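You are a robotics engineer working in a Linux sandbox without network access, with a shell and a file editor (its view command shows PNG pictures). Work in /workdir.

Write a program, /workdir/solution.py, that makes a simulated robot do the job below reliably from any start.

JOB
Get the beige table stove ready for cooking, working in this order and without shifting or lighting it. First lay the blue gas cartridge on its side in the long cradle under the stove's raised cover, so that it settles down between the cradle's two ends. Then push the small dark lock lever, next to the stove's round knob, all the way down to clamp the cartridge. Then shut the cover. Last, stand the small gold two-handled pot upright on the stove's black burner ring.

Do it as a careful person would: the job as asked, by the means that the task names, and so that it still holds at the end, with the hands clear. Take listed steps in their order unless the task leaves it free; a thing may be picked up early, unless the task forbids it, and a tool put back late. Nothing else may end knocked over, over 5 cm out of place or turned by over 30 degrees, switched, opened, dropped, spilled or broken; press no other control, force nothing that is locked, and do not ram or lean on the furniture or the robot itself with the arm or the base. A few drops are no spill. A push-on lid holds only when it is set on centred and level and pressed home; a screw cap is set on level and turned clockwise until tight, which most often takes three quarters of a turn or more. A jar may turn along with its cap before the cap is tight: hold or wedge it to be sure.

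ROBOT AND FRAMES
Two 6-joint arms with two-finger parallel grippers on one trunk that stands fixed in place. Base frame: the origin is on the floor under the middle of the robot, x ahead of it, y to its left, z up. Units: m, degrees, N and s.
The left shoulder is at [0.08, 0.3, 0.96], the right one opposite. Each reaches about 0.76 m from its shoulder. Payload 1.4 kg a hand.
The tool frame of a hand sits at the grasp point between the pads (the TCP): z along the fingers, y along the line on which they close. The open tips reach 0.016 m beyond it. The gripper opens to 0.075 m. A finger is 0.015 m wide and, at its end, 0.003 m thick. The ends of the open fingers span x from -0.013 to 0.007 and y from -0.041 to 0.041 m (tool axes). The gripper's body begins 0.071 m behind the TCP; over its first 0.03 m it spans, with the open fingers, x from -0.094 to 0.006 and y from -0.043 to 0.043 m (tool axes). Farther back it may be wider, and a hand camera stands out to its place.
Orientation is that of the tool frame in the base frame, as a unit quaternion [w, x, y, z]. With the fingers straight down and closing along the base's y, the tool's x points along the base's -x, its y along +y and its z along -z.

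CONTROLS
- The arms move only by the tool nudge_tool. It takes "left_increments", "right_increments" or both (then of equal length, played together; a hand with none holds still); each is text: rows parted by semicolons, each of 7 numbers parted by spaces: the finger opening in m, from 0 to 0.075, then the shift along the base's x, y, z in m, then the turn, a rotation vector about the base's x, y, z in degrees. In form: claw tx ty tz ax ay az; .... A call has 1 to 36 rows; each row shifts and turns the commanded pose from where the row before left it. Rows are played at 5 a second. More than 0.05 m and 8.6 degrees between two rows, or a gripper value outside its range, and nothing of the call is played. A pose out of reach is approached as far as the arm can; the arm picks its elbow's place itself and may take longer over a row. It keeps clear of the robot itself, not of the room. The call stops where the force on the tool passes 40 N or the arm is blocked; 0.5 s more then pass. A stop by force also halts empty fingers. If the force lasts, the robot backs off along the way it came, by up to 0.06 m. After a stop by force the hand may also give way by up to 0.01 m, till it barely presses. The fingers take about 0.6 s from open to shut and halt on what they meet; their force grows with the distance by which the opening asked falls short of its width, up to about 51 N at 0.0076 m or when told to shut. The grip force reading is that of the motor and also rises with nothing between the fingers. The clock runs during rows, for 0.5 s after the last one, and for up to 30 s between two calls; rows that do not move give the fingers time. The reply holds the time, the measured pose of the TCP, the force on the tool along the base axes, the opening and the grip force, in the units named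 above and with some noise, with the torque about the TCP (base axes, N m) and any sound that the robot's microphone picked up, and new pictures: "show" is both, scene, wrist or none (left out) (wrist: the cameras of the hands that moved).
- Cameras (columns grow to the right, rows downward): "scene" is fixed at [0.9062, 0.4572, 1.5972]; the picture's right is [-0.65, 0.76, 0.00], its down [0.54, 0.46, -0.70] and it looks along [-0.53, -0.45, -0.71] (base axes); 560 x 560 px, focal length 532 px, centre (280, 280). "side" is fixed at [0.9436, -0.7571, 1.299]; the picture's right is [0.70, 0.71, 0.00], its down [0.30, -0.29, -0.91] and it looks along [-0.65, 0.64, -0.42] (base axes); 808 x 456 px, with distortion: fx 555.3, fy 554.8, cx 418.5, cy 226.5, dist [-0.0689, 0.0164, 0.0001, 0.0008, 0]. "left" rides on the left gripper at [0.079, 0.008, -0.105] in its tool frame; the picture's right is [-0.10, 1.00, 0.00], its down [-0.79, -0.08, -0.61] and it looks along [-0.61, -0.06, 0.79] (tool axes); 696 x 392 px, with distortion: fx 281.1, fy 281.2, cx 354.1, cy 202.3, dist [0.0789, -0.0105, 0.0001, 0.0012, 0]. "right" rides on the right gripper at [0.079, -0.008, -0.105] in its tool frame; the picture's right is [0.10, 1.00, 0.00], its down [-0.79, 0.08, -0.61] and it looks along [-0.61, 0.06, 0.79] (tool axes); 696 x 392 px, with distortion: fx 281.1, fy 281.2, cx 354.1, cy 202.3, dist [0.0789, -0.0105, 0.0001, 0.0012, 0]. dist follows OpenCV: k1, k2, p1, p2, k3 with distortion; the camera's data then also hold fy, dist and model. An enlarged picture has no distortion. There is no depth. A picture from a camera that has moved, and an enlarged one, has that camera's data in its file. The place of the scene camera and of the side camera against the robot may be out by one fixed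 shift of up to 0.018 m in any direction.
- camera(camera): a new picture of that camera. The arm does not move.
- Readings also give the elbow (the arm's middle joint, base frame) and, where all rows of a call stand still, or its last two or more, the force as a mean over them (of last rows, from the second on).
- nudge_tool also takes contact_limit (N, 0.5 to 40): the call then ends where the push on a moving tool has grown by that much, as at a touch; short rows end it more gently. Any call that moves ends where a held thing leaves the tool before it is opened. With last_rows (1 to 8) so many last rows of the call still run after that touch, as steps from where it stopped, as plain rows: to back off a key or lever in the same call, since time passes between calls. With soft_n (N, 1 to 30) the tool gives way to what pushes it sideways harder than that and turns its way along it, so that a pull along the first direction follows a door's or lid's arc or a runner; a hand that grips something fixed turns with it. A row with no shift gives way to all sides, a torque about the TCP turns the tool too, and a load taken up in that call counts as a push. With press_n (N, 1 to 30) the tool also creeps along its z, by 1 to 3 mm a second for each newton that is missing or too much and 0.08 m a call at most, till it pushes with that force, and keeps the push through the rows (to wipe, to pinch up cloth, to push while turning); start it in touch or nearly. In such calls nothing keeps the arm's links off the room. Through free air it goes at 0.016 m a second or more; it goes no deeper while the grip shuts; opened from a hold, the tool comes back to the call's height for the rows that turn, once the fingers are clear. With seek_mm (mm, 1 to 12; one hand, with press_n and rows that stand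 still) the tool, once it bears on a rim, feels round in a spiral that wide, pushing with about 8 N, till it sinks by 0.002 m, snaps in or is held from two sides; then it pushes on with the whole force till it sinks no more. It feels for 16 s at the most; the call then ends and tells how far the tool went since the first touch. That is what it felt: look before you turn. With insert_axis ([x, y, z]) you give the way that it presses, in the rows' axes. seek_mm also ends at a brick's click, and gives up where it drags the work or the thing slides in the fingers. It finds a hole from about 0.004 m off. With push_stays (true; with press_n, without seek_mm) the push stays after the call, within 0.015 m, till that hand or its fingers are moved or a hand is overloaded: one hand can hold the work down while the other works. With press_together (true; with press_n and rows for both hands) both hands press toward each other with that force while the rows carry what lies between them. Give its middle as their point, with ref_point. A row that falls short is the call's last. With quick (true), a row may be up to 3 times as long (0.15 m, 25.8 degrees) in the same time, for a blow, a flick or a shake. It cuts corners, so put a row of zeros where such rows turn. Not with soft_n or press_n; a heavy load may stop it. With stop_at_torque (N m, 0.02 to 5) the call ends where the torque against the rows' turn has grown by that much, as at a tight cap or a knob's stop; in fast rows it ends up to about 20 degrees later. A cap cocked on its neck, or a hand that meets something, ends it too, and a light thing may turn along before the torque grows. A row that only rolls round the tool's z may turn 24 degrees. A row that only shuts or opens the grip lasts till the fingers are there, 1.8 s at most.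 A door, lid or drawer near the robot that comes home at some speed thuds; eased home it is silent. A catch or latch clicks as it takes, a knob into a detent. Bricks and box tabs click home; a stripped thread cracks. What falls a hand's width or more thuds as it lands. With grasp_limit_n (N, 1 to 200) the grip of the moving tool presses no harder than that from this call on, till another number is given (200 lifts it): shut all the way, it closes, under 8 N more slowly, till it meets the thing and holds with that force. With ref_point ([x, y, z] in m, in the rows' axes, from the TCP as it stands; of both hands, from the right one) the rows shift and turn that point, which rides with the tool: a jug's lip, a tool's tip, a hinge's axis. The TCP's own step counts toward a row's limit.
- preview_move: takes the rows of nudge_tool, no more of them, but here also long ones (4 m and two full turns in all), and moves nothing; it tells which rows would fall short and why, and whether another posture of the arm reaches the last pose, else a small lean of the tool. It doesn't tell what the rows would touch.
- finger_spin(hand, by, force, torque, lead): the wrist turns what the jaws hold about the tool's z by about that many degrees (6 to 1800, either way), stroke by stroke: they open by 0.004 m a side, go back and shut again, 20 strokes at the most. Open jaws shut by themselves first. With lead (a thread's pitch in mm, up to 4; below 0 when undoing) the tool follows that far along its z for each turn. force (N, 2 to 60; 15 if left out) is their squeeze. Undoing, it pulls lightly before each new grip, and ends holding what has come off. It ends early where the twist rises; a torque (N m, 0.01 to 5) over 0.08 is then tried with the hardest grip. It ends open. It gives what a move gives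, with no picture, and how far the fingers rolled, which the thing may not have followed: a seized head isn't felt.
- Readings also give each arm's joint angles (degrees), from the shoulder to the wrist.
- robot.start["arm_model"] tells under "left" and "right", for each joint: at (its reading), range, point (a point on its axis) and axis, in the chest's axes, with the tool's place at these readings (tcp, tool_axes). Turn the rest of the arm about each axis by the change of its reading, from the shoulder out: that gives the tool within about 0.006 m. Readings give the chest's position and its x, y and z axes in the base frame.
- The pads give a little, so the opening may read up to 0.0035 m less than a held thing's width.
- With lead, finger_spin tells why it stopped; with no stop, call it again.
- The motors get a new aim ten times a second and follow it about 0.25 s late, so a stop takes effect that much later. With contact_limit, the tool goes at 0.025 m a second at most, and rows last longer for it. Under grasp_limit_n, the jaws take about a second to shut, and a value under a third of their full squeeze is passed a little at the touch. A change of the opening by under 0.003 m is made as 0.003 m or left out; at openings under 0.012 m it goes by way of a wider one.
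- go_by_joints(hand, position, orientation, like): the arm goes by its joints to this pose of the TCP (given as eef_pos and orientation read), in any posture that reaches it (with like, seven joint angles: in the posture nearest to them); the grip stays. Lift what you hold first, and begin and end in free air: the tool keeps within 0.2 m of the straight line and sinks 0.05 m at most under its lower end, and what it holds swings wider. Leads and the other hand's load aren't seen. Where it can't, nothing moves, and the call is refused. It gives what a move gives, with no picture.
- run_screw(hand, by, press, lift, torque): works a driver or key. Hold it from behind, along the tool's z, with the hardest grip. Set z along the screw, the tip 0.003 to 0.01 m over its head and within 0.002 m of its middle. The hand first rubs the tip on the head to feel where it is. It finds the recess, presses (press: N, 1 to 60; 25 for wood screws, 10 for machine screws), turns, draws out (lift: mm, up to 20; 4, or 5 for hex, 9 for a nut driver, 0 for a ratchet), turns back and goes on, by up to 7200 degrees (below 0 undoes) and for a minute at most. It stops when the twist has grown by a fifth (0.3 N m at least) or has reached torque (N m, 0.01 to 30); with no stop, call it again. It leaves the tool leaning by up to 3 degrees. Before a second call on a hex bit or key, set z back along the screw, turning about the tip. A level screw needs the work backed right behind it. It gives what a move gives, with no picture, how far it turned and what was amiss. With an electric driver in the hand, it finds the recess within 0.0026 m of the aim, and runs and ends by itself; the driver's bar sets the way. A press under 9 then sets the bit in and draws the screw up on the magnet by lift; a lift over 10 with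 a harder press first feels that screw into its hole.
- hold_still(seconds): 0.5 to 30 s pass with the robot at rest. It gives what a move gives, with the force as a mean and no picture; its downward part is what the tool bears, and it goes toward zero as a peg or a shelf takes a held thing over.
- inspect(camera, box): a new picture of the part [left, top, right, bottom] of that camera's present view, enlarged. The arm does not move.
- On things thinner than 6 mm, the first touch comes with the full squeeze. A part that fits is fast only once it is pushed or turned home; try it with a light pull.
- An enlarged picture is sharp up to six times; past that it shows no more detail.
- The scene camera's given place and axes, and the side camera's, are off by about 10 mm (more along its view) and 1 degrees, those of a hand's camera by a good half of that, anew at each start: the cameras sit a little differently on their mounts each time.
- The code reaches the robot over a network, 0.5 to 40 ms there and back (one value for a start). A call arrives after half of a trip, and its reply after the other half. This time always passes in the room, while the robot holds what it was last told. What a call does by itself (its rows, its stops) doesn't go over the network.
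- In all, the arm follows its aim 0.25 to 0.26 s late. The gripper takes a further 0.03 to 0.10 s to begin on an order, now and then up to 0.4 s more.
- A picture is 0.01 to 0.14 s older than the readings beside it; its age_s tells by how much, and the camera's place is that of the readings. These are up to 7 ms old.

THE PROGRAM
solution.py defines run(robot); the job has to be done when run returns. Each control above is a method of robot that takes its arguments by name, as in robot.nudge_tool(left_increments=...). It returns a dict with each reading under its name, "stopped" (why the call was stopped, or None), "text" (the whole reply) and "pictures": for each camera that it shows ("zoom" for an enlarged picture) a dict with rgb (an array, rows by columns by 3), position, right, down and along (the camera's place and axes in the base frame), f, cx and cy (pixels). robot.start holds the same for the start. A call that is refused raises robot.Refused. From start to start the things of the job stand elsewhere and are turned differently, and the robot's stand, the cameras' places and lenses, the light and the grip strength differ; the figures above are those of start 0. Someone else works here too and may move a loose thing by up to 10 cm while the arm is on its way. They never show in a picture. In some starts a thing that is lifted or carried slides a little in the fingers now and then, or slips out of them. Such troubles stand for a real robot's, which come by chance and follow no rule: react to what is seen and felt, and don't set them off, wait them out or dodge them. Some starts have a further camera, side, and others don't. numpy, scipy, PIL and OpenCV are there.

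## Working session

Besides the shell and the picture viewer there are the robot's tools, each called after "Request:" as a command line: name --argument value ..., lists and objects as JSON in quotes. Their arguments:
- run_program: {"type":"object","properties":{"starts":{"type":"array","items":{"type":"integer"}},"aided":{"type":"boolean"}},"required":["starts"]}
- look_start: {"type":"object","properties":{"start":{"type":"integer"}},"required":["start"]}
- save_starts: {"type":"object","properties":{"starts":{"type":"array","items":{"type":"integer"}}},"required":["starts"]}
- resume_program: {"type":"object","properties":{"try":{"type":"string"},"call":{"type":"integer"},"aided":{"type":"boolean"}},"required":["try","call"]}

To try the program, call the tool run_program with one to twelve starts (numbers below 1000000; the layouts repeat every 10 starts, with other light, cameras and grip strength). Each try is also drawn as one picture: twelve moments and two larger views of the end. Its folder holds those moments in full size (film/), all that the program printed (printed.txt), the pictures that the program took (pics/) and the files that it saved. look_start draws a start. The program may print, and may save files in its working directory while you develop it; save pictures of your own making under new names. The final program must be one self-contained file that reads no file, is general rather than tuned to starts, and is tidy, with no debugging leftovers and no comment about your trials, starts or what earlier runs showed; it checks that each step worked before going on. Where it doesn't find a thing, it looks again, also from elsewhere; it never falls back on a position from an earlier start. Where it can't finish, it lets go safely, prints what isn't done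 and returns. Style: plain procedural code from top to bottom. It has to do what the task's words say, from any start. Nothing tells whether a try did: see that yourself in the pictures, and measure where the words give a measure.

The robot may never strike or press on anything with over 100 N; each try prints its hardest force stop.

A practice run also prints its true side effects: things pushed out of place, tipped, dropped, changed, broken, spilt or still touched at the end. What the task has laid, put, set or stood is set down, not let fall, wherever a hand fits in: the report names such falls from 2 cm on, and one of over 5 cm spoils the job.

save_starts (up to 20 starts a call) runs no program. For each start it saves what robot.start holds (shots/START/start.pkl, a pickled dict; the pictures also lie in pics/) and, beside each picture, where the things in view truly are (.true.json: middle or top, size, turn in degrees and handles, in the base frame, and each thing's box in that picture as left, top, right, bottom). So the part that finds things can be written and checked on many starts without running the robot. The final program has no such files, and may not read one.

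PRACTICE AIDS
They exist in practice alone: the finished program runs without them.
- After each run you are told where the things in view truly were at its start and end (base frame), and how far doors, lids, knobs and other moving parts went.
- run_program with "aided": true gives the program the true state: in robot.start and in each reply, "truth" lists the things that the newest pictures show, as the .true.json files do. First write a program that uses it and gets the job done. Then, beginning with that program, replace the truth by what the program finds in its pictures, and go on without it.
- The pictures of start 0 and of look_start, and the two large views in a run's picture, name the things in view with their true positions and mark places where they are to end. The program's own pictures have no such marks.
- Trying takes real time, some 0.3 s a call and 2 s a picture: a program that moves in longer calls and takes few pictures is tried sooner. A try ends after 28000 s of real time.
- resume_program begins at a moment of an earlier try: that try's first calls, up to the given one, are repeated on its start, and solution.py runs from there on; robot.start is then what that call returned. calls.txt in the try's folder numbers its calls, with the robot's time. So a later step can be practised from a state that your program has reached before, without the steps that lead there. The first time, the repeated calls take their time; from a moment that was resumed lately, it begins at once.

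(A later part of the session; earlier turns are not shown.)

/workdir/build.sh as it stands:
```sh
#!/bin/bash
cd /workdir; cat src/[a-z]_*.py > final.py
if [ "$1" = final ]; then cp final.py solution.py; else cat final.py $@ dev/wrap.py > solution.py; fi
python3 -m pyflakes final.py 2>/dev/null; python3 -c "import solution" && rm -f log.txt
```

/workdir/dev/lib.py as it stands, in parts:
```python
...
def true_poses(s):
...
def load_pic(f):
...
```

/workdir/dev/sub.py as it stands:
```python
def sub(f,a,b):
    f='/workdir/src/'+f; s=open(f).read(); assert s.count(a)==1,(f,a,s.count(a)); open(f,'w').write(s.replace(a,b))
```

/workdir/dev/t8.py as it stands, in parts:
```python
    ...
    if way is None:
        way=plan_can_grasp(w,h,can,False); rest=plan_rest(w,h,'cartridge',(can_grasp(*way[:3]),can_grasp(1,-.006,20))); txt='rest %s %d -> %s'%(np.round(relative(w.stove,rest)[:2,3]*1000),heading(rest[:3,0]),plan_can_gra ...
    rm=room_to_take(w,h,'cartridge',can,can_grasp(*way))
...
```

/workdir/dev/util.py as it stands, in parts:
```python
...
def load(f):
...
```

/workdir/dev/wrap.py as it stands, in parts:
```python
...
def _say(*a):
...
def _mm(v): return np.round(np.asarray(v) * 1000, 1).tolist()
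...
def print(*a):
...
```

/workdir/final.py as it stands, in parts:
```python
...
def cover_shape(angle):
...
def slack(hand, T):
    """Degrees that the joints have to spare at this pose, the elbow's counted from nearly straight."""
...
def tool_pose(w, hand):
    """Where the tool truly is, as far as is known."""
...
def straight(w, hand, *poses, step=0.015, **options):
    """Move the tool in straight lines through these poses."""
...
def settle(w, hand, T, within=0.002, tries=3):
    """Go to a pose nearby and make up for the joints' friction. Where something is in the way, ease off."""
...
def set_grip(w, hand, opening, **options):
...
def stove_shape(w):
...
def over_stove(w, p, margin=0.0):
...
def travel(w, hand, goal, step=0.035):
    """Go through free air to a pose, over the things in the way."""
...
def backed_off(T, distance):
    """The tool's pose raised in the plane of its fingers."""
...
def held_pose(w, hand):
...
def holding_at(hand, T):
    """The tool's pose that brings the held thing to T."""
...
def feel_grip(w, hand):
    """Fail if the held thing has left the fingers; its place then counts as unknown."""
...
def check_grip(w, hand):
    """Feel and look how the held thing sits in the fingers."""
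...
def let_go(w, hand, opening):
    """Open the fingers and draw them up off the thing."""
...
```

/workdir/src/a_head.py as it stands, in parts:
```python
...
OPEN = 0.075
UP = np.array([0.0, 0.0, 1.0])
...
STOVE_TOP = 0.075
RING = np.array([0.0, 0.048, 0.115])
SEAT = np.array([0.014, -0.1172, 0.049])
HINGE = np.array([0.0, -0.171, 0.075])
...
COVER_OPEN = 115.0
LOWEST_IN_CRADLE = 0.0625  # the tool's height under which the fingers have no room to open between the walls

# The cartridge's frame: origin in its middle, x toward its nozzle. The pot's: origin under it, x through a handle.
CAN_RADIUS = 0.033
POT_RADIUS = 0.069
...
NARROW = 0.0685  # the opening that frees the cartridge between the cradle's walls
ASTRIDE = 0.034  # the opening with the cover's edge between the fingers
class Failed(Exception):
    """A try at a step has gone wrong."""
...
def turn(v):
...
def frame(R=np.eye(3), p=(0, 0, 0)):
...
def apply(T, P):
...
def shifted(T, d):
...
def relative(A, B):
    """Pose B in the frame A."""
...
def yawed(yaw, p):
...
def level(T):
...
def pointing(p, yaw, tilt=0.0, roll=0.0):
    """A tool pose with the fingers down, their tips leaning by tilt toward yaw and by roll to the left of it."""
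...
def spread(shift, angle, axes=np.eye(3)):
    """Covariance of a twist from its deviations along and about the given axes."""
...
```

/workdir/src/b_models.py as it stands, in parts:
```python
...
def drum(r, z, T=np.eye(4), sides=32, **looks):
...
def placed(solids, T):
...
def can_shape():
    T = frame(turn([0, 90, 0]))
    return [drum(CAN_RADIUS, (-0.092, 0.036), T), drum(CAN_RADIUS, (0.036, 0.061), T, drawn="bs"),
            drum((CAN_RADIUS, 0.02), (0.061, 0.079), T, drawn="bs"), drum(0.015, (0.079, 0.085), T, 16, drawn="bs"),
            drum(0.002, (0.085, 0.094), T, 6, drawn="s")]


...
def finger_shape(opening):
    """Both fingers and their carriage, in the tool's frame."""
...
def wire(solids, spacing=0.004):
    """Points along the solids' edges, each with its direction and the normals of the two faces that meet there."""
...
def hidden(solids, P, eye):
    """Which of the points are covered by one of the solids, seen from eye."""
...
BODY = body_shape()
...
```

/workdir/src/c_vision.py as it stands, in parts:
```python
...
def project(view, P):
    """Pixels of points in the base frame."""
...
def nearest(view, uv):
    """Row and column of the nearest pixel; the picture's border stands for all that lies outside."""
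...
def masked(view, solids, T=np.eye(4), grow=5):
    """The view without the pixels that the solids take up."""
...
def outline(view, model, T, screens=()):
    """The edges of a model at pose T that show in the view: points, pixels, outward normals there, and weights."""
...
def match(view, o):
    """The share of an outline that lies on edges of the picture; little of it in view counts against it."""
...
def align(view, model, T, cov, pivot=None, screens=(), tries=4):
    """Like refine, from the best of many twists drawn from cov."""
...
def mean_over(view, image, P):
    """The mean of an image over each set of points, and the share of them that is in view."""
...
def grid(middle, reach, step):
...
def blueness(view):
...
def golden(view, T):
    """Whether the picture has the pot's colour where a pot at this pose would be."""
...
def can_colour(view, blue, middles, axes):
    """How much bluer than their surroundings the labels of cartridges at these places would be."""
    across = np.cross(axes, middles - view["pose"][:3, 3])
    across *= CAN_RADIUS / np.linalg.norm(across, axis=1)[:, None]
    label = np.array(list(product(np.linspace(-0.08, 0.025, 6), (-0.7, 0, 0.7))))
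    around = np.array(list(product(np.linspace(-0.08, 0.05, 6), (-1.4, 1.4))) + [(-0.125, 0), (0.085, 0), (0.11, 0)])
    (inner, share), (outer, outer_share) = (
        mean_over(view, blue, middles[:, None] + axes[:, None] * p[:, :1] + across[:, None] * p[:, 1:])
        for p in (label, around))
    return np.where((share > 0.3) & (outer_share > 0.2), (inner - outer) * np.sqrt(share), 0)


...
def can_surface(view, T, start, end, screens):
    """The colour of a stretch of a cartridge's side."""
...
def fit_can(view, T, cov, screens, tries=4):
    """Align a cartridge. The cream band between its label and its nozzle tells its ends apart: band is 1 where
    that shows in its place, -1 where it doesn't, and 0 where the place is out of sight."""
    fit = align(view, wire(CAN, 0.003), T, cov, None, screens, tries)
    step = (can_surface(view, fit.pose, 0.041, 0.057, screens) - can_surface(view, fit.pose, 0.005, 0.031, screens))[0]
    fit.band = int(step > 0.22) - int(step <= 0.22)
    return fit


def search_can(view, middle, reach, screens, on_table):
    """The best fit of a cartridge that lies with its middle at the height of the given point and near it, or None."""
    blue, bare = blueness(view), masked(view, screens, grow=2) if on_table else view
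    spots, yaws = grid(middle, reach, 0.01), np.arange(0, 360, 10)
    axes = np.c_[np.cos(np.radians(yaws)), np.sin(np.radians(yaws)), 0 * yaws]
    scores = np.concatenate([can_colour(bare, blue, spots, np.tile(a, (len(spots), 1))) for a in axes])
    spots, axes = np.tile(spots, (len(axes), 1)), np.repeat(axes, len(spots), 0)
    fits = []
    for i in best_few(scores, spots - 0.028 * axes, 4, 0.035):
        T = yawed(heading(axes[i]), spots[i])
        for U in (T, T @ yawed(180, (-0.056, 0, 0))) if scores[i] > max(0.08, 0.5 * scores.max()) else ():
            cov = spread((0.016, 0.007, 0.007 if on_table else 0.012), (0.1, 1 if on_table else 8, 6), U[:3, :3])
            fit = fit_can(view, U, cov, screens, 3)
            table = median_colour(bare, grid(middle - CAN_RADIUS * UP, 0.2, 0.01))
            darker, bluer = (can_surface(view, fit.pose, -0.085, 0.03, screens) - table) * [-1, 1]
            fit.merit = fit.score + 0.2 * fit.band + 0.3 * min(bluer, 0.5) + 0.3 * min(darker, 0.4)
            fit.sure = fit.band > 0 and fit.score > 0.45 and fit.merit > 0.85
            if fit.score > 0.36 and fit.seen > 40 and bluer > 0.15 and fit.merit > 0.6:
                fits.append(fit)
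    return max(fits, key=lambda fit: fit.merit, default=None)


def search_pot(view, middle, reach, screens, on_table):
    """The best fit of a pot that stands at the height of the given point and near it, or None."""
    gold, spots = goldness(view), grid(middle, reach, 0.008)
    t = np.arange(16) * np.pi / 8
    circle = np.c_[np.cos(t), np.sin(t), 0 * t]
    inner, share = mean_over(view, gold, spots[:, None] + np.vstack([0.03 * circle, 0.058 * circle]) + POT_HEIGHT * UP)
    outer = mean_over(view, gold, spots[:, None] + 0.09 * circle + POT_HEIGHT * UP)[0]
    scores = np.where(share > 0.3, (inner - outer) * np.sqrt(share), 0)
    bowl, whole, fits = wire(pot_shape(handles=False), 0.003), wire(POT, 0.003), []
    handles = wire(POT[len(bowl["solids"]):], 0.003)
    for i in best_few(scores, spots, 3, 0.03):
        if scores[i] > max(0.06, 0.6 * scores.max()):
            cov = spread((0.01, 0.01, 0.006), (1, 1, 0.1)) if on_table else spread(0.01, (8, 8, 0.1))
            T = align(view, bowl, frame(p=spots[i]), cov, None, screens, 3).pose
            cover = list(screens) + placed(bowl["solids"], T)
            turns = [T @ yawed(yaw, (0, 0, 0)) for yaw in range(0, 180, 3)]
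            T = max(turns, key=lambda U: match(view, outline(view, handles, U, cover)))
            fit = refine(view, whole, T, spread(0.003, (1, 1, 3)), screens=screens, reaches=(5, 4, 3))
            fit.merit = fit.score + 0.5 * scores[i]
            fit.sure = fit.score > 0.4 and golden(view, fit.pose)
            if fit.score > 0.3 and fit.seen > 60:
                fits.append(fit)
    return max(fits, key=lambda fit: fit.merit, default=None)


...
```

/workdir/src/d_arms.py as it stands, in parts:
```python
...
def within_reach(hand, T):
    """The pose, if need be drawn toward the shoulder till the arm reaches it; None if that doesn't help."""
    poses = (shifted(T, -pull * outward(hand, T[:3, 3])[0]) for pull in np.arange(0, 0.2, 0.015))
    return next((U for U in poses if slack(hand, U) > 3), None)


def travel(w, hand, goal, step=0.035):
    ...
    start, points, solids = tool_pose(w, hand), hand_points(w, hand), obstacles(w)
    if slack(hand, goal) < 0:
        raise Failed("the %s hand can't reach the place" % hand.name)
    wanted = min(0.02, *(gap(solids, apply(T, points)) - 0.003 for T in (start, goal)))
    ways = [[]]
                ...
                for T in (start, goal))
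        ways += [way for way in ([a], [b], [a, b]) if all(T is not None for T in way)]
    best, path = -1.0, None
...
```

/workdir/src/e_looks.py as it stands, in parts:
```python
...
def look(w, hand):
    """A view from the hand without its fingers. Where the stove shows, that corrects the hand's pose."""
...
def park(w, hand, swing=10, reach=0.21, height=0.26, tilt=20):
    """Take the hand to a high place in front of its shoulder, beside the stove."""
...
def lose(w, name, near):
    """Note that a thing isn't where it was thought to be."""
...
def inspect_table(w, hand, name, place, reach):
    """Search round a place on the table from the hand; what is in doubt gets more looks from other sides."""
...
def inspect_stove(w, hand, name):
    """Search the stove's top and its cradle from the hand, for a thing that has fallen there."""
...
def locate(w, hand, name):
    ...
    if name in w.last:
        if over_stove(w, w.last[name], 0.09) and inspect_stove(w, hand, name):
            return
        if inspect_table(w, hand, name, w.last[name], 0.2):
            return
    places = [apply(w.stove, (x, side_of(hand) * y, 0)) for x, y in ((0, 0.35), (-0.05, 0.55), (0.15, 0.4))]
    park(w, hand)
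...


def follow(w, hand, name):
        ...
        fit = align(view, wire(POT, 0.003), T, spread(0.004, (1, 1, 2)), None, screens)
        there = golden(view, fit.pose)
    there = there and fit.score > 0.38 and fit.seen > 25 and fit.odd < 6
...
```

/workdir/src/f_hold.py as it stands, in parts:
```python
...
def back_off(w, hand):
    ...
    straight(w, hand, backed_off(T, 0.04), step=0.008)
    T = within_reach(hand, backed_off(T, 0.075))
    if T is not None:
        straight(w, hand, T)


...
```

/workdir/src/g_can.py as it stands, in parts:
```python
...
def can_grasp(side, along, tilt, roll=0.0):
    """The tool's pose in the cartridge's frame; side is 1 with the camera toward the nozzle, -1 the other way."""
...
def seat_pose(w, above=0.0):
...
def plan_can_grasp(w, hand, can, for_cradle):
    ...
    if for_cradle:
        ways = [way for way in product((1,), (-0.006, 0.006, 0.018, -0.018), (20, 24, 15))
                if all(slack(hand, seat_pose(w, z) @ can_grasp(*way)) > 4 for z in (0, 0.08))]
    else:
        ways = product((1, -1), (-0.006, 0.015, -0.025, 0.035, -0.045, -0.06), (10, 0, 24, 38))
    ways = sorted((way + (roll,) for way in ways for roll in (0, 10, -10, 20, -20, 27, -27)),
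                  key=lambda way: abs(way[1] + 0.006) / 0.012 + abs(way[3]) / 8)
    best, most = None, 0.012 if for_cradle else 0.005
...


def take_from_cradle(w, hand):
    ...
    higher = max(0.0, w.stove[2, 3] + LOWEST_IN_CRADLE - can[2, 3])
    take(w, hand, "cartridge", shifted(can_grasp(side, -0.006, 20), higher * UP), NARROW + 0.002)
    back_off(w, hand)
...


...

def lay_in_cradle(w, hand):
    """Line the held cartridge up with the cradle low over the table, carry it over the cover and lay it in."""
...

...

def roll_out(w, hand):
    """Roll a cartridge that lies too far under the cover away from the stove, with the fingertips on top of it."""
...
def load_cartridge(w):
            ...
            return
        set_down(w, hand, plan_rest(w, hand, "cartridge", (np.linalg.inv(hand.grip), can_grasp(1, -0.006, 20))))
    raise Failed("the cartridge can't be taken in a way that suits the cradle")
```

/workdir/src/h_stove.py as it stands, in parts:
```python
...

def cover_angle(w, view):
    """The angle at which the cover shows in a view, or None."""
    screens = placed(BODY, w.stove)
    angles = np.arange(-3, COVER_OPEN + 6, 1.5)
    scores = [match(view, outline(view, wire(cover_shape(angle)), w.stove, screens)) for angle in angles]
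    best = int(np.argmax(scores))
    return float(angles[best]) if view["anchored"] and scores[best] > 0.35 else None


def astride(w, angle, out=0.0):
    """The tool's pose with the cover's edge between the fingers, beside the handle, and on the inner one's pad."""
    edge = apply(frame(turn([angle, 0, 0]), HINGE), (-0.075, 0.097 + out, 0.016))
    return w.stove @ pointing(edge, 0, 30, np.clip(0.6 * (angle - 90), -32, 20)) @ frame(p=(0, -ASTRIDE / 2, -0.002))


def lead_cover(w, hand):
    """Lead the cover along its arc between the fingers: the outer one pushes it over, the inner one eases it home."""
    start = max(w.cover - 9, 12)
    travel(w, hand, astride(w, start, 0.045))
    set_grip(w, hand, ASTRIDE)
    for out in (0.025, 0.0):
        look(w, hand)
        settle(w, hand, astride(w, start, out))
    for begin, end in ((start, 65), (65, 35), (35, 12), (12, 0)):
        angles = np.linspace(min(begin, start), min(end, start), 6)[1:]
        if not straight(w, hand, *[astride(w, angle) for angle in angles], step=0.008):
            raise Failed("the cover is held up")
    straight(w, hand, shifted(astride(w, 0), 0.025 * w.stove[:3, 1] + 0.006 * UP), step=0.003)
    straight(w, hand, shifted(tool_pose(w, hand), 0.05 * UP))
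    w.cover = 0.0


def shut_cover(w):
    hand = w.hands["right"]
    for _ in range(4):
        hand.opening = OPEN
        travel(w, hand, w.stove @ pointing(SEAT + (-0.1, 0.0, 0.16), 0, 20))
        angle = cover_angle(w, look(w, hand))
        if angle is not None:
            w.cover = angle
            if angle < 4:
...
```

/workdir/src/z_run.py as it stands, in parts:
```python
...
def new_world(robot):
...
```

```bash
cd /workdir && python3 - <<'E'
exec(open('/workdir/dev/sub.py').read())
sub('a_head.py','SEAT = np.array([0.014,','SEAT = np.array([0.013,')
sub('b_models.py','''    return [drum(CAN_RADIUS, (-0.092, 0.036), T), drum(CAN_RADIUS, (0.036, 0.061), T, drawn="bs"),
            drum((CAN_RADIUS, 0.02), (0.061, 0.079), T, drawn="bs"), drum(0.015, (0.079, 0.085), T, 16, drawn="bs"),
            drum(0.002, (0.085, 0.094), T, 6, drawn="s")]''','''    return [drum(CAN_RADIUS, (-0.093, 0.043), T), drum(CAN_RADIUS, (0.043, 0.0695), T, drawn="bs"),
            drum((CAN_RADIUS, 0.02), (0.0695, 0.087), T, drawn="bs"), drum(0.015, (0.087, 0.093), T, 16, drawn="bs")]''')
sub('c_vision.py','np.linspace(-0.08, 0.025, 6)','np.linspace(-0.08, 0.032, 6)')
sub('c_vision.py','np.linspace(-0.08, 0.05, 6), (-1.4, 1.4))) + [(-0.125, 0), (0.085, 0), (0.11, 0)]','np.linspace(-0.08, 0.057, 6), (-1.4, 1.4))) + [(-0.125, 0), (0.09, 0), (0.115, 0)]')
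sub('c_vision.py','''    step = (can_surface(view, fit.pose, 0.041, 0.057, screens) - can_surface(view, fit.pose, 0.005, 0.031, screens))[0]
''','''    step = (can_surface(view, fit.pose, 0.048, 0.065, screens) - can_surface(view, fit.pose, 0.012, 0.038, screens))[0]
''')
sub('c_vision.py','spots - 0.028 * axes','spots - 0.025 * axes')
sub('c_vision.py','yawed(180, (-0.056, 0, 0))','yawed(180, (-0.05, 0, 0))')
sub('c_vision.py','fit.pose, -0.085, 0.03, screens','fit.pose, -0.085, 0.037, screens')
sub('c_vision.py','fit.sure = fit.score > 0.4 and golden','fit.sure = fit.score > (0.4 if on_table else 0.5) and golden')
sub('e_looks.py','there = golden(view, fit.pose)','there = golden(view, fit.pose) or fit.score > 0.5')
sub('e_looks.py','''        if over_stove(w, w.last[name], 0.09) and inspect_stove(w, hand, name):
            return
        if inspect_table(w, hand, name, w.last[name], 0.2):
            return
''','''        if over_stove(w, w.last[name], 0.02) and inspect_stove(w, hand, name):
            return
        if inspect_table(w, hand, name, w.last[name], 0.2):
            return
        if over_stove(w, w.last[name], 0.1) and inspect_stove(w, hand, name):
            return
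''')
s=open('src/g_can.py').read()
s=s.replace('(-0.006, 0.006, 0.018, -0.018)','(0, 0.012, 0.024, -0.012)').replace('(-0.006, 0.015, -0.025, 0.035, -0.045, -0.06)','(0, 0.02, -0.02, 0.04, -0.04, -0.055)').replace('abs(way[1] + 0.006)','abs(way[1])').replace('can_grasp(side, -0.006, 20)','can_grasp(side, 0, 20)').replace('can_grasp(1, -0.006, 20)','can_grasp(1, 0, 20)')
a=s.index('def lay_in_cradle'); b=s.index('def roll_out')
s=s[:a]+'''def lower_can(w, hand, *heights):
    """Bring the held cartridge to these heights over its seat in turn; True if it follows, level."""
    for above in heights:
        T = holding_at(hand, seat_pose(w, above))
        T[2, 3] = max(T[2, 3], w.stove[2, 3] + LOWEST_IN_CRADLE)
        settle(w, hand, T, 0.0015)
    wanted = T @ hand.grip
    check_grip(w, hand)
    miss = relative(wanted, held_pose(w, hand))
    return np.linalg.norm(miss[:3, 3]) < 0.008 and miss[0, 0] > np.cos(np.radians(4))


def lay_in_cradle(w, hand):
    """Line the held cartridge up with the cradle low over the table, carry it over the cover and lay it in."""
    if not over_stove(w, held_pose(w, hand)[:3, 3]):
        travel(w, hand, holding_at(hand, shifted(seat_pose(w, 0.025), w.stove[:3, :3] @ [-0.02, -0.215, 0])), 0.03)
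        feel_grip(w, hand)
    travel(w, hand, holding_at(hand, seat_pose(w, 0.08)), 0.03)
    check_grip(w, hand)
    for _ in range(3):
        if lower_can(w, hand, 0.07) and lower_can(w, hand, 0.055, 0.03) and lower_can(w, hand, 0.002):
            let_go(w, hand, NARROW)
            return
    raise Failed("the cartridge doesn't go down into the cradle")


def lies_in_cradle(w, view):
    """Whether the view fits a cartridge down in its seat better than one that is reversed or rides on an end."""
    seat, screens = seat_pose(w), placed(stove_shape(w), w.stove)
    guesses = [seat, seat @ yawed(180, (0, 0, 0))]
    guesses += [seat @ frame(turn([0, pitch, 0]), (-0.001 * pitch, 0, 0.0016 * abs(pitch))) for pitch in (-14, 9, 16)]
    fits = [fit_can(view, T, spread((0.008, 0.005, 0.004), (0.1, 3, 2), T[:3, :3]), screens) for T in guesses]
    fit = max(fits, key=lambda fit: fit.score + 0.2 * fit.band)
    ends = apply(relative(seat, fit.pose), [(0.09, 0, 0), (-0.09, 0, 0)])
    return fit.score > 0.5 and ends[0, 0] > ends[1, 0] and ends[:, 2].max() < 0.012


def check_cradle(w, hand):
    hand.opening = OPEN
    for place, yaw in (((-0.11, 0, 0.15), 0), ((-0.1, 0.04, 0.14), -20)):
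        travel(w, hand, w.stove @ pointing(SEAT + place, yaw, 20))
        if lies_in_cradle(w, look(w, hand)):
            w.things["cartridge"] = seat_pose(w)
            return
    lose(w, "cartridge", seat_pose(w))
    raise Failed("the cartridge doesn't lie down in the cradle")


'''+s[b:]
open('src/g_can.py','w').write(s)
s=open('src/h_stove.py').read()
a=s.index('def cover_angle'); b=s.index('def shut_cover')
s=s[:a]+'''def cover_angle(w, view):
    """The angle at which the cover shows in a view, or None. It can't be where the cartridge's label shows."""
    label = apply(w.stove, grid(SEAT + (0.01, 0, CAN_RADIUS - 0.003), (0.05, 0.012), 0.006))
    blue, (row, col) = blueness(view), nearest(view, project(view, label))
    top = mean_over(view, blue, apply(w.stove, grid(RING * [1, 1, 0] + STOVE_TOP * UP, 0.11, 0.01)))[0]
    shows = (blue[row, col] > top + 0.25) & (view["valid"][row, col] > 0)
    angles, screens = np.arange(-3, COVER_OPEN + 6, 1.5), placed(BODY, w.stove)
    scores = [match(view, outline(view, wire(cover), w.stove, screens))
              - (shows & hidden(placed(cover, w.stove), label, view["pose"][:3, 3])).mean()
              for cover in map(cover_shape, angles)]
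    best = int(np.argmax(scores))
    return float(angles[best]) if view["anchored"] and scores[best] > 0.35 else None


def astride(w, angle):
    """The tool's pose with the cover's edge between the fingers, beside the handle, and on the inner one's pad."""
    edge = apply(frame(turn([angle, 0, 0]), HINGE), (-0.075, 0.097, 0.016))
    deeper = np.interp(angle, (10, 60), (-0.002, 0.012))
    return w.stove @ pointing(edge, 0, 30, np.clip(0.6 * (angle - 90), -32, 20)) @ frame(p=(0, -ASTRIDE / 2, deeper))


def lead_cover(w, hand):
    """Lead the cover along its arc between the fingers: the outer one pushes it over, the inner one eases it home."""
    start = max(w.cover - 9, 12)
    T = astride(w, start)
    travel(w, hand, backed_off(T, 0.05))
    set_grip(w, hand, ASTRIDE)
    for z in (0.035, 0.0):
        look(w, hand)
        settle(w, hand, backed_off(T, z))
    for begin, end, step in ((start, 65, 0.008), (65, 35, 0.008), (35, 12, 0.005), (12, 0, 0.0015)):
        angles = np.linspace(min(begin, start), min(end, start), 6)[1:]
        if not straight(w, hand, *[astride(w, angle) for angle in angles], step=step):
            raise Failed("the cover is held up")
    straight(w, hand, shifted(astride(w, 0), 0.025 * w.stove[:3, 1] + 0.006 * UP), step=0.002)
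    straight(w, hand, shifted(tool_pose(w, hand), 0.05 * UP))
    w.cover = 0.0


'''+s[b:]
open('src/h_stove.py','w').write(s)
E
cat > dev/t16.py <<'E'
exec(open('/workdir/dev/lib.py').read())
MOUNT=frame(np.c_[[0.10,1,0],[-0.79,0.08,-0.61],[-0.61,0.06,0.79]],[0.079,-0.008,-0.105]); u,_,vt=np.linalg.svd(MOUNT[:3,:3]); MOUNT[:3,:3]=u@vt
_f=fit_can
def fit_can(*a):
    r=_f(*a); U=relative(w.stove,r.pose); log.append('%.2f/%d/p%d/z%d'%(r.score,r.band,np.degrees(np.arcsin(U[2,0])),U[2,3]*1000)); return r
for d in sorted(glob.glob('runs/011_start*')):
    s=int(d.split('start')[-1]); S=true_poses(s)[0]
    w=SimpleNamespace(stove=S,cover=115,lever=0)
    for f in sorted(glob.glob(d+'/pics/*right.png'))[5:]:
        j=json.load(open(f[:-4]+'.json')); p=apply(np.linalg.inv(S),j['position'])
        cov=np.linalg.norm(p-[-.2,-.125,.28])<.03; cr=np.linalg.norm(p-[-.167,-.125,.25])<.02
        if not(cov or cr): continue
        v=load_pic(f); T=v['pose']@np.linalg.inv(MOUNT); v=masked(v,finger_shape(.075),T,10)
        fit=align(v,wire(BODY),S,spread(0.012,2),T[:3,3],tries=6); v['pose']=S@relative(fit.pose,v['pose']); v['anchored']=True
        log=[]; a=cover_angle(w,v); r=lies_in_cradle(w,v) if a and a>100 else ''
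        print(f[9:],'cradle' if cr else 'cover',a,r,*log)
E
python3 dev/t16.py; cat > dev/t17.py <<'E'
exec(open('/workdir/dev/lib.py').read())
for s in (0,1,2,4):
    st=pickle.load(open('shots/%d/start.pkl'%s,'rb')); w=new_world(SimpleNamespace(start=st)); w.stove=true_poses(s)[0]; h=w.hands['right']
    print([int(slack(h,backed_off(astride(w,a),.05))) for a in (106,80,60,40,25,12)],[int(slack(h,astride(w,a))) for a in (106,80,60,40,25,12,0)],[int(slack(h,w.stove@pointing(SEAT+p,y,20))) for p,y in (((-0.11, 0, 0.15), 0), ((-0.1, 0.04, 0.14), -20))])
for a in (106,90,75,60,45,35,20,12,6,0):
    T=relative(w.stove,astride(w,a)); tips=apply(T,[(0,-ASTRIDE/2,.0145),(0,ASTRIDE/2,.0145)])-HINGE
    print(a,np.round(np.hypot(tips[:,1],tips[:,2])*1000),np.round(tips[:,2]*1000+75))
E
python3 dev/t17.py
```

```text
start21/pics/072_right.png cradle 114.0 False 0.47/1/p0/z51 0.47/-1/p-2/z53 0.48/-1/p12/z80 0.66/1/p-17/z71 0.68/1/p-17/z72
start21/pics/096_right.png cover 114.0 False 0.49/1/p-1/z49 0.54/-1/p0/z52 0.48/-1/p8/z71 0.58/1/p-18/z68 0.63/1/p-19/z70
start21/pics/121_right.png cover 34.5 
start21/pics/128_right.png cover 34.5 
start21/pics/135_right.png cover 34.5 
start22/pics/124_right.png cradle 114.0 True 0.78/1/p0/z52 0.69/-1/p-1/z53 0.55/1/p5/z63 0.74/1/p0/z54 0.49/1/p-12/z69
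start22/pics/162_right.png cover 114.0 True 0.77/1/p1/z51 0.70/-1/p-1/z52 0.55/-1/p11/z69 0.56/1/p-8/z60 0.49/1/p-12/z63
start22/pics/179_right.png cover 1.5 
start25/pics/103_right.png cradle None 
start25/pics/122_right.png cover 114.0 True 0.70/1/p1/z52 0.65/-1/p-2/z53 0.56/1/p4/z59 0.59/1/p-4/z57 0.50/1/p-11/z64
start25/pics/141_right.png cover -3.0 
start27/pics/094_right.png cradle 114.0 True 0.78/1/p0/z52 0.68/-1/p-1/z53 0.53/-1/p9/z69 0.72/1/p0/z54 0.47/1/p-12/z68
start27/pics/115_right.png cover 114.0 True 0.73/1/p1/z51 0.69/-1/p-1/z52 0.56/1/p7/z64 0.64/1/p-2/z55 0.51/1/p-9/z62
start27/pics/133_right.png cover None 
start28/pics/103_right.png cradle 114.0 True 0.76/1/p0/z52 0.69/-1/p-1/z53 0.52/-1/p10/z70 0.71/1/p0/z54 0.52/1/p-11/z67
start28/pics/124_right.png cover 115.5 True 0.75/1/p1/z51 0.70/-1/p-1/z52 0.59/1/p3/z58 0.64/1/p-3/z55 0.52/1/p-12/z63
start28/pics/143_right.png cover 114.0 True 0.75/1/p1/z51 0.71/-1/p-1/z52 0.60/1/p6/z65 0.62/1/p-3/z55 0.50/1/p-13/z64
start29/pics/063_right.png cradle 114.0 True 0.71/1/p1/z52 0.63/-1/p-1/z53 0.54/1/p3/z58 0.62/1/p-2/z56 0.43/1/p-12/z69
start29/pics/083_right.png cover 114.0 True 0.70/1/p1/z51 0.65/-1/p-1/z52 0.53/1/p4/z58 0.58/1/p-3/z55 0.46/1/p-11/z60
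start29/pics/101_right.png cover -3.0 
[35, 29, 23, 13, 10, 11] [39, 34, 29, 24, 22, 21, 22] [24, 17]
[44, 32, 20, 3, 0, 1] [48, 41, 32, 18, 15, 16, 19] [25, 17]
[40, 34, 27, 14, 12, 13] [45, 40, 35, 29, 26, 27, 28] [28, 21]
[34, 25, 16, -3, -90, -90] [38, 31, 24, 15, 12, 11, 11] [19, 9]
106 [94. 76.] [136. 141.]
90 [89. 76.] [149. 149.]
75 [85. 75.] [155. 150.]
60 [81. 75.] [156. 145.]
45 [80. 79.] [153. 138.]
35 [79. 82.] [147. 129.]
20 [74. 87.] [130. 112.]
12 [72. 89.] [119. 101.]
6 [70. 91.] [110.  92.]
0 [67. 92.] [100.  82.]
```

```bash
cd /workdir && python3 - <<'E'
exec(open('/workdir/dev/sub.py').read())
sub('h_stove.py','np.interp(angle, (10, 60), (-0.002, 0.012))','np.interp(angle, (10, 60, 90), (-0.002, 0.012, 0.02))')
sub('h_stove.py','max(w.cover - 9, 12)','max(w.cover - 12, 12)')
sub('h_stove.py','travel(w, hand, backed_off(T, 0.05))','travel(w, hand, within_reach(hand, backed_off(T, 0.055)))')
sub('h_stove.py','for z in (0.035, 0.0):','for z in (0.04, 0.0):')
sub('d_arms.py','''    """The pose, if need be drawn toward the shoulder till the arm reaches it; None if that doesn't help."""''','''    """The pose, drawn toward the shoulder if that brings it within the arm's reach."""''')
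sub('d_arms.py','if slack(hand, U) > 3), None)','if slack(hand, U) > 3), T)')
sub('d_arms.py','if all(T is not None for T in way)]','if all(slack(hand, T) > 0 for T in way)]')
sub('f_hold.py','''    T = within_reach(hand, backed_off(T, 0.075))
    if T is not None:
        straight(w, hand, T)
''','''    straight(w, hand, within_reach(hand, backed_off(T, 0.075)))
''')
s=open('dev/t16.py').read()
s=s.replace("wire(BODY),S","wire(BODY+cover_shape(115 if cr or seen==0 or s==28 else 33 if s==21 else 0)),S").replace("        log=[];","        seen+=cov; log=[]; mm=[]; _m=match\n        def match(*a): mm.append(_m(*a)); return mm[-1]\n        a=cover_angle(w,v); match=_m; print(f[9:],'%.2f'%fit.score,a,np.round(np.array(mm)[[2,6,10,24,78,79]],2)); continue\n        log=[];").replace("    w=Simple","    seen=0; w=Simple")
open('dev/t16b.py','w').write(s)
E
python3 dev/t16b.py
```

```text
start21/pics/072_right.png 0.62 114.0 [0.21 0.3  0.24 0.19 0.68 0.67]
start21/pics/096_right.png 0.62 115.5 [0.26 0.37 0.38 0.26 0.67 0.7 ]
start21/pics/121_right.png 0.59 33.0 [0.22 0.18 0.22 0.67 0.12 0.13]
start21/pics/128_right.png 0.60 33.0 [0.21 0.18 0.2  0.68 0.12 0.13]
start21/pics/135_right.png 0.59 33.0 [0.21 0.17 0.21 0.67 0.13 0.13]
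start22/pics/124_right.png 0.68 114.0 [0.18 0.34 0.23 0.22 0.71 0.69]
start22/pics/162_right.png 0.69 115.5 [0.22 0.36 0.35 0.29 0.74 0.76]
start22/pics/179_right.png 0.63 0.0 [0.69 0.39 0.3  0.14 0.24 0.22]
start25/pics/103_right.png 0.65 114.0 [0.18 0.35 0.22 0.15 0.67 0.67]
start25/pics/122_right.png 0.66 115.5 [0.18 0.37 0.27 0.17 0.69 0.72]
start25/pics/141_right.png 0.58 0.0 [0.63 0.37 0.32 0.1  0.26 0.25]
start27/pics/094_right.png 0.65 114.0 [0.2  0.35 0.27 0.19 0.66 0.64]
start27/pics/115_right.png 0.67 115.5 [0.27 0.41 0.3  0.28 0.72 0.73]
start27/pics/133_right.png 0.62 0.0 [0.69 0.4  0.3  0.14 0.31 0.31]
start28/pics/103_right.png 0.68 114.0 [0.18 0.4  0.27 0.24 0.72 0.7 ]
start28/pics/124_right.png 0.68 115.5 [0.19 0.31 0.33 0.2  0.69 0.73]
start28/pics/143_right.png 0.68 115.5 [0.37 0.47 0.43 0.28 0.72 0.74]
start29/pics/063_right.png 0.63 114.0 [0.2  0.35 0.21 0.18 0.67 0.66]
start29/pics/083_right.png 0.63 115.5 [0.29 0.4  0.3  0.17 0.69 0.71]
start29/pics/101_right.png 0.57 0.0 [0.66 0.4  0.25 0.14 0.27 0.29]
```

```bash
cd /workdir && python3 - <<'E'
exec(open('/workdir/dev/sub.py').read())
sub('h_stove.py','scores[best] > 0.35 else None','scores[best] > 0.42 else None')
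s=open('src/h_stove.py').read()
s=s[:s.index('def shut_cover')]+'''def find_cover(w, hand):
    """Look at what angle the cover stands, and note it."""
    hand.opening = OPEN
    for guess, (place, yaw) in product((w.cover, COVER_OPEN), OVER_CRADLE):
        w.cover = guess
        travel(w, hand, w.stove @ pointing(SEAT + place, yaw, 20))
        angle = cover_angle(w, look(w, hand))
        if angle is not None:
            w.cover = angle if angle > 4 else 0.0
            return
    raise Failed("the cover can't be made out")


def shut_cover(w):
    hand = w.hands["right"]
    find_cover(w, hand)
    if w.cover > 0:
        lead_cover(w, hand)
        find_cover(w, hand)
    if w.cover > 0:
        raise Failed("the cover didn't shut")
    park(w, hand)


'''
open('src/h_stove.py','w').write(s)
sub('g_can.py','for place, yaw in (((-0.11, 0, 0.15), 0), ((-0.1, 0.04, 0.14), -20)):','for place, yaw in OVER_CRADLE:')
sub('a_head.py','''
# The cartridge's frame''','''OVER_CRADLE = (((-0.11, 0, 0.155), 0), ((-0.1, 0.04, 0.14), -20))  # places from the seat, and headings, to look from

# The cartridge's frame''')
E
cat > dev/truth.py <<'E'
def _truth(w, name):
    t = w.now.get("truth") or []
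    return [x for x in t if x["name"] == name]
_cg = check_grip
def check_grip(w, hand):
    _cg(w, hand)
    a, s = _truth(w, {"cartridge": "gas cartridge", "pot": "small pot"}[hand.held]), _truth(w, "table stove")
    if a and s:
        d = np.array(a[0]["centre"]) - [*s[0]["centre"][:2], 0.78 + (0.0375 if hand.held == "pot" else 0)]
        _say("      TRUE", _mm(d), "err", _mm(relative(w.stove, held_pose(w, hand))[:3, 3] - d))
E
sed -i 's/-0.006/0/; s/1,-.006,20/1,0,20/' dev/t8.py; ./build.sh dev/truth.py && python3 dev/t8.py | cut -d'|' -f1
```

```text
0 (-1, 0, 10, 0) room 27 rest [ -10. -405.] -109 -> (1, 0, 20, 0) 4.3s 
1 (1, 0, 20, -20) room 23  1.7s 
2 (-1, 0, 38, 0) room 24 rest [ -40. -405.] 70 -> (1, 0, 20, 0) 3.3s 
3 (1, 0.04, 38, -20) room 25 rest [ -10. -355.] 180 -> (1, 0, 20, 0) 12.8s 
4 (-1, 0.04, 0, 27) room 22 rest [ -10. -355.] -90 -> (1, 0, 24, 0) 11.6s 
5 (1, 0, 0, -20) room 17 rest [ -40. -355.] 180 -> (1, 0, 20, 0) 5.4s 
6 (1, -0.04, 10, -20) room 15 rest [ -10. -355.] 180 -> (1, 0, 20, 0) 11.1s 
7 (-1, 0, 38, 20) room 16 rest [ -40. -405.] 70 -> (1, 0, 20, 0) 4.1s 
8 (-1, 0, 10, 0) room 18 rest [ -10. -405.] 80 -> (1, 0, 20, 0) 4.8s 
9 (1, 0, 0, -20) room 19 rest [ -40. -355.] 180 -> (1, 0, 20, 0) 5.4s 
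```

Request:
run_program --starts '[21,28,33,34]' --aided true

```text
start 21: the program ran to its end; ended at 218 s after 125 calls; force stops 0; side effects: none; picture: runs/013_start21/film.png
truly, at the start (base frame, m): gas cartridge middle [0.452, -0.247, 0.813], turned -101.0 degrees; cartridge bay top [0.433, -0.065, 0.796], turned -90.0 degrees; cartridge lock lever middle [0.275, -0.034, 0.834], slid to 0.0 (shut 0.0, open 0.028); cartridge cover middle [0.422, -0.153, 0.891], turned to 115.0 degrees (shut 0.0, open 115.0); small pot middle [0.396, 0.389, 0.818], turned -15.0 degrees; table stove ring top [0.422, 0.1, 0.895], turned -90.0 degrees; table stove middle [0.422, 0.052, 0.837], turned -90.0 degrees; table stove gas inlet middle [0.326, -0.065, 0.829], slid to -0.0 (shut 0.0, open 0.009); lettuce leaf middle [0.64, -0.33, 0.79], turned -10.0 degrees; table stove knob middle [0.278, -0.08, 0.822], turned to 0.0 degrees (shut 0.0, open 150.0); basket middle [0.64, -0.385, 0.8], turned -90.0 degrees; cartridge clamp plate middle [0.544, -0.065, 0.825], slid to 0.0 (shut 0.0, open 0.028); steel rice bowl middle [0.595, 0.485, 0.808], turned -90.0 degrees; lettuce leaf middle [0.641, -0.435, 0.787], turned -10.0 degrees; chilli pouch middle [0.63, -0.14, 0.79], turned 0.0 degrees; kelp pouch middle [0.63, -0.14, 0.783], turned 0.0 degrees
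truly, at the end (base frame, m): gas cartridge middle [0.42, -0.061, 0.829], turned -90.0 degrees; cartridge lock lever middle [0.275, -0.034, 0.806], slid to 0.0277 (shut 0.0, open 0.028); cartridge cover middle [0.422, -0.072, 0.87], turned to -0.0 degrees (shut 0.0, open 115.0); small pot middle [0.42, 0.104, 0.933], turned -5.0 degrees; table stove ring top [0.422, 0.1, 0.895], turned -90.0 degrees; table stove knob middle [0.279, -0.08, 0.822], turned to 0.0 degrees (shut 0.0, open 150.0); table stove gas inlet middle [0.322, -0.065, 0.829], slid to 0.0037 (shut 0.0, open 0.009); table stove middle [0.422, 0.052, 0.837], turned -90.0 degrees; floor fan vanes middle [0.012, -0.686, 0.99], turned to 0.0 degrees (shut 0.0, open 180.0); cartridge clamp plate middle [0.516, -0.065, 0.825], slid to 0.0277 (shut 0.0, open 0.028); steel rice bowl middle [0.595, 0.485, 0.808], turned -90.0 degrees
truly, parts that move: cartridge lock lever slides from 0 (shut) to 28 (open) mm: 0 at the start, 0 to 28 on the way, 27.7 at the end; cartridge cover turns from 0 (shut) to 115 (open) degrees: 115 at the start, -0 to 115 on the way, -0 at the end; table stove gas inlet slides from 0 (shut) to 9 (open) mm: -0 at the start, -0 to 3.9 on the way, 3.7 at the end; table stove knob turns from 0 (shut) to 150 (open) degrees: 0 at the start, 0 to 0 on the way, 0 at the end; cartridge clamp plate slides from 0 (shut) to 28 (open) mm: 0 at the start, 0 to 28 on the way, 27.7 at the end; floor fan vanes turns from 0 (shut) to 180 (open) degrees: 0 at the start, 0 to 0 on the way, 0 at the end; rice cooker cook key slides from 0 (shut) to 2 (open) mm: -0 at the start, -0 to -0 on the way, -0 at the end; rice cooker lid turns from 0 (shut) to 100 (open) degrees: -0 at the start, -0 to -0 on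 the way, -0 at the end
The stove is ready for cooking.

start 28: the program ran to its end; ended at 257 s after 145 calls; force stops 0; side effects: none; picture: runs/013_start28/film.png
truly, at the start (base frame, m): gas cartridge middle [0.485, -0.345, 0.813], turned -174.0 degrees; cartridge bay top [0.483, -0.115, 0.796], turned -90.0 degrees; cartridge lock lever middle [0.325, -0.084, 0.834], slid to 0.0 (shut 0.0, open 0.028); cartridge cover middle [0.472, -0.203, 0.891], turned to 115.0 degrees (shut 0.0, open 115.0); small pot middle [0.394, 0.486, 0.818], turned -81.0 degrees; table stove ring top [0.472, 0.05, 0.895], turned -90.0 degrees; table stove middle [0.472, 0.002, 0.837], turned -90.0 degrees; steel rice bowl middle [0.645, 0.435, 0.808], turned -90.0 degrees; floor fan vanes middle [0.062, -0.736, 0.99], turned to 0.0 degrees (shut 0.0, open 180.0); rice measure middle [0.64, 0.57, 0.815], turned -90.0 degrees; rice cooker cook key middle [0.747, 0.48, 0.842], slid to -0.0 (shut 0.0, open 0.002); lettuce leaf middle [0.691, -0.485, 0.787], turned -10.0 degrees; table stove gas inlet middle [0.376, -0.115, 0.829], slid to -0.0 (shut 0.0, open 0.009); basket middle [0.69, -0.435, 0.8], turned -90.0 degrees; lettuce leaf middle [0.69, -0.38, 0.79], turned -10.0 degrees
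truly, at the end (base frame, m): gas cartridge middle [0.47, -0.117, 0.829], turned -90.0 degrees; cartridge lock lever middle [0.325, -0.084, 0.806], slid to 0.0277 (shut 0.0, open 0.028); cartridge cover middle [0.472, -0.122, 0.87], turned to -0.0 degrees (shut 0.0, open 115.0); small pot middle [0.474, 0.055, 0.933], turned -145.0 degrees; table stove ring top [0.472, 0.05, 0.895], turned -90.0 degrees; table stove knob middle [0.328, -0.13, 0.822], turned to 0.0 degrees (shut 0.0, open 150.0); table stove gas inlet middle [0.372, -0.115, 0.829], slid to 0.0037 (shut 0.0, open 0.009); cartridge clamp plate middle [0.566, -0.115, 0.825], slid to 0.0277 (shut 0.0, open 0.028); table stove middle [0.472, 0.003, 0.837], turned -90.0 degrees
truly, parts that move: cartridge lock lever slides from 0 (shut) to 28 (open) mm: 0 at the start, 0 to 28 on the way, 27.7 at the end; cartridge cover turns from 0 (shut) to 115 (open) degrees: 115 at the start, -0 to 115 on the way, -0 at the end; floor fan vanes turns from 0 (shut) to 180 (open) degrees: 0 at the start, 0 to 0 on the way, 0 at the end; rice cooker cook key slides from 0 (shut) to 2 (open) mm: -0 at the start, -0 to -0 on the way, -0 at the end; table stove gas inlet slides from 0 (shut) to 9 (open) mm: -0 at the start, -0 to 3.9 on the way, 3.7 at the end; cartridge clamp plate slides from 0 (shut) to 28 (open) mm: 0 at the start, 0 to 28 on the way, 27.7 at the end; table stove knob turns from 0 (shut) to 150 (open) degrees: 0 at the start, 0 to 0 on the way, 0 at the end
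The stove is ready for cooking.

start 33: the program ran to its end; ended at 267 s after 148 calls; force stops 0; side effects: none; picture: runs/013_start33/film.png
truly, at the start (base frame, m): gas cartridge middle [0.525, -0.275, 0.813], turned -48.0 degrees; cartridge bay top [0.533, -0.115, 0.796], turned -90.0 degrees; cartridge lock lever middle [0.375, -0.084, 0.834], slid to 0.0 (shut 0.0, open 0.028); cartridge cover middle [0.522, -0.203, 0.891], turned to 115.0 degrees (shut 0.0, open 115.0); small pot middle [0.489, 0.442, 0.818], turned 159.0 degrees; table stove ring top [0.522, 0.05, 0.895], turned -90.0 degrees; table stove knob middle [0.378, -0.13, 0.822], turned to 0.0 degrees (shut 0.0, open 150.0); table stove gas inlet middle [0.426, -0.115, 0.829], slid to -0.0 (shut 0.0, open 0.009); table stove middle [0.522, 0.002, 0.837], turned -90.0 degrees; cartridge clamp plate middle [0.644, -0.115, 0.825], slid to 0.0 (shut 0.0, open 0.028); steel rice bowl middle [0.695, 0.435, 0.808], turned -90.0 degrees; lettuce leaf middle [0.74, -0.38, 0.79], turned -10.0 degrees; chilli pouch middle [0.73, -0.19, 0.79], turned 0.0 degrees; kelp pouch middle [0.73, -0.19, 0.783], turned 0.0 degrees; basket middle [0.74, -0.435, 0.8], turned -90.0 degrees; rice measure middle [0.69, 0.57, 0.815], turned -90.0 degrees
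truly, at the end (base frame, m): gas cartridge middle [0.52, -0.115, 0.829], turned -90.0 degrees; cartridge lock lever middle [0.375, -0.084, 0.806], slid to 0.0277 (shut 0.0, open 0.028); cartridge cover middle [0.522, -0.122, 0.87], turned to -0.0 degrees (shut 0.0, open 115.0); small pot middle [0.522, 0.051, 0.933], turned -167.0 degrees; table stove ring top [0.522, 0.05, 0.895], turned -90.0 degrees; table stove knob middle [0.378, -0.13, 0.822], turned to 0.0 degrees (shut 0.0, open 150.0); table stove gas inlet middle [0.422, -0.115, 0.829], slid to 0.0037 (shut 0.0, open 0.009); cartridge clamp plate middle [0.616, -0.115, 0.825], slid to 0.0277 (shut 0.0, open 0.028); floor fan vanes middle [0.112, -0.736, 0.99], turned to 0.0 degrees (shut 0.0, open 180.0)
truly, parts that move: cartridge lock lever slides from 0 (shut) to 28 (open) mm: 0 at the start, 0 to 28 on the way, 27.7 at the end; cartridge cover turns from 0 (shut) to 115 (open) degrees: 115 at the start, -0 to 115 on the way, -0 at the end; table stove knob turns from 0 (shut) to 150 (open) degrees: 0 at the start, 0 to 0 on the way, 0 at the end; table stove gas inlet slides from 0 (shut) to 9 (open) mm: -0 at the start, -0 to 3.9 on the way, 3.7 at the end; cartridge clamp plate slides from 0 (shut) to 28 (open) mm: 0 at the start, 0 to 28 on the way, 27.7 at the end; floor fan vanes turns from 0 (shut) to 180 (open) degrees: 0 at the start, 0 to 0 on the way, 0 at the end; rice cooker cook key slides from 0 (shut) to 2 (open) mm: -0 at the start, -0 to -0 on the way, -0 at the end; rice cooker lid turns from 0 (shut) to 100 (open) degrees: -0 at the start, -0 to -0 on the way, -0 at the end
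The stove is ready for cooking.

start 34: the program ran to its end; ended at 277 s after 162 calls; force stops 0; side effects: none; picture: runs/013_start34/film.png
truly, at the start (base frame, m): gas cartridge middle [0.559, -0.223, 0.813], turned 49.0 degrees; cartridge bay top [0.533, -0.065, 0.796], turned -90.0 degrees; cartridge lock lever middle [0.375, -0.034, 0.834], slid to 0.0 (shut 0.0, open 0.028); cartridge cover middle [0.522, -0.153, 0.891], turned to 115.0 degrees (shut 0.0, open 115.0); small pot middle [0.516, 0.417, 0.818], turned -3.0 degrees; table stove ring top [0.522, 0.1, 0.895], turned -90.0 degrees; table stove knob middle [0.378, -0.08, 0.822], turned to 0.0 degrees (shut 0.0, open 150.0); table stove gas inlet middle [0.426, -0.065, 0.829], slid to -0.0 (shut 0.0, open 0.009); table stove middle [0.522, 0.052, 0.837], turned -90.0 degrees; cartridge clamp plate middle [0.644, -0.065, 0.825], slid to 0.0 (shut 0.0, open 0.028); lettuce leaf middle [0.74, -0.33, 0.79], turned -10.0 degrees; steel rice bowl middle [0.695, 0.485, 0.808], turned -90.0 degrees; basket middle [0.74, -0.385, 0.8], turned -90.0 degrees; lettuce leaf middle [0.741, -0.435, 0.787], turned -10.0 degrees; chilli pouch middle [0.73, -0.14, 0.79], turned 0.0 degrees; kelp pouch middle [0.73, -0.14, 0.783], turned 0.0 degrees
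truly, at the end (base frame, m): gas cartridge middle [0.52, -0.066, 0.829], turned -90.0 degrees; cartridge bay top [0.533, -0.065, 0.796], turned -90.0 degrees; cartridge lock lever middle [0.375, -0.034, 0.806], slid to 0.0277 (shut 0.0, open 0.028); cartridge cover middle [0.522, -0.072, 0.87], turned to -0.0 degrees (shut 0.0, open 115.0); small pot middle [0.518, 0.104, 0.933], turned 0.0 degrees; table stove ring top [0.522, 0.1, 0.895], turned -90.0 degrees; table stove knob middle [0.379, -0.08, 0.822], turned to 0.0 degrees (shut 0.0, open 150.0); table stove gas inlet middle [0.422, -0.065, 0.829], slid to 0.0037 (shut 0.0, open 0.009); floor fan vanes middle [0.112, -0.686, 0.99], turned to 0.0 degrees (shut 0.0, open 180.0); table stove middle [0.522, 0.053, 0.837], turned -90.0 degrees
truly, parts that move: cartridge lock lever slides from 0 (shut) to 28 (open) mm: 0 at the start, 0 to 28 on the way, 27.7 at the end; cartridge cover turns from 0 (shut) to 115 (open) degrees: 115 at the start, -0 to 115 on the way, -0 at the end; table stove knob turns from 0 (shut) to 150 (open) degrees: 0 at the start, 0 to 0 on the way, 0 at the end; table stove gas inlet slides from 0 (shut) to 9 (open) mm: -0 at the start, -0 to 3.9 on the way, 3.7 at the end; cartridge clamp plate slides from 0 (shut) to 28 (open) mm: 0 at the start, 0 to 28 on the way, 27.7 at the end; floor fan vanes turns from 0 (shut) to 180 (open) degrees: 0 at the start, 0 to 0 on the way, 0 at the end; rice cooker cook key slides from 0 (shut) to 2 (open) mm: -0 at the start, -0 to -0 on the way, -0 at the end; rice cooker lid turns from 0 (shut) to 100 (open) degrees: -0 at the start, -0 to -0 on the way, -0 at the end
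The stove is ready for cooking.
```

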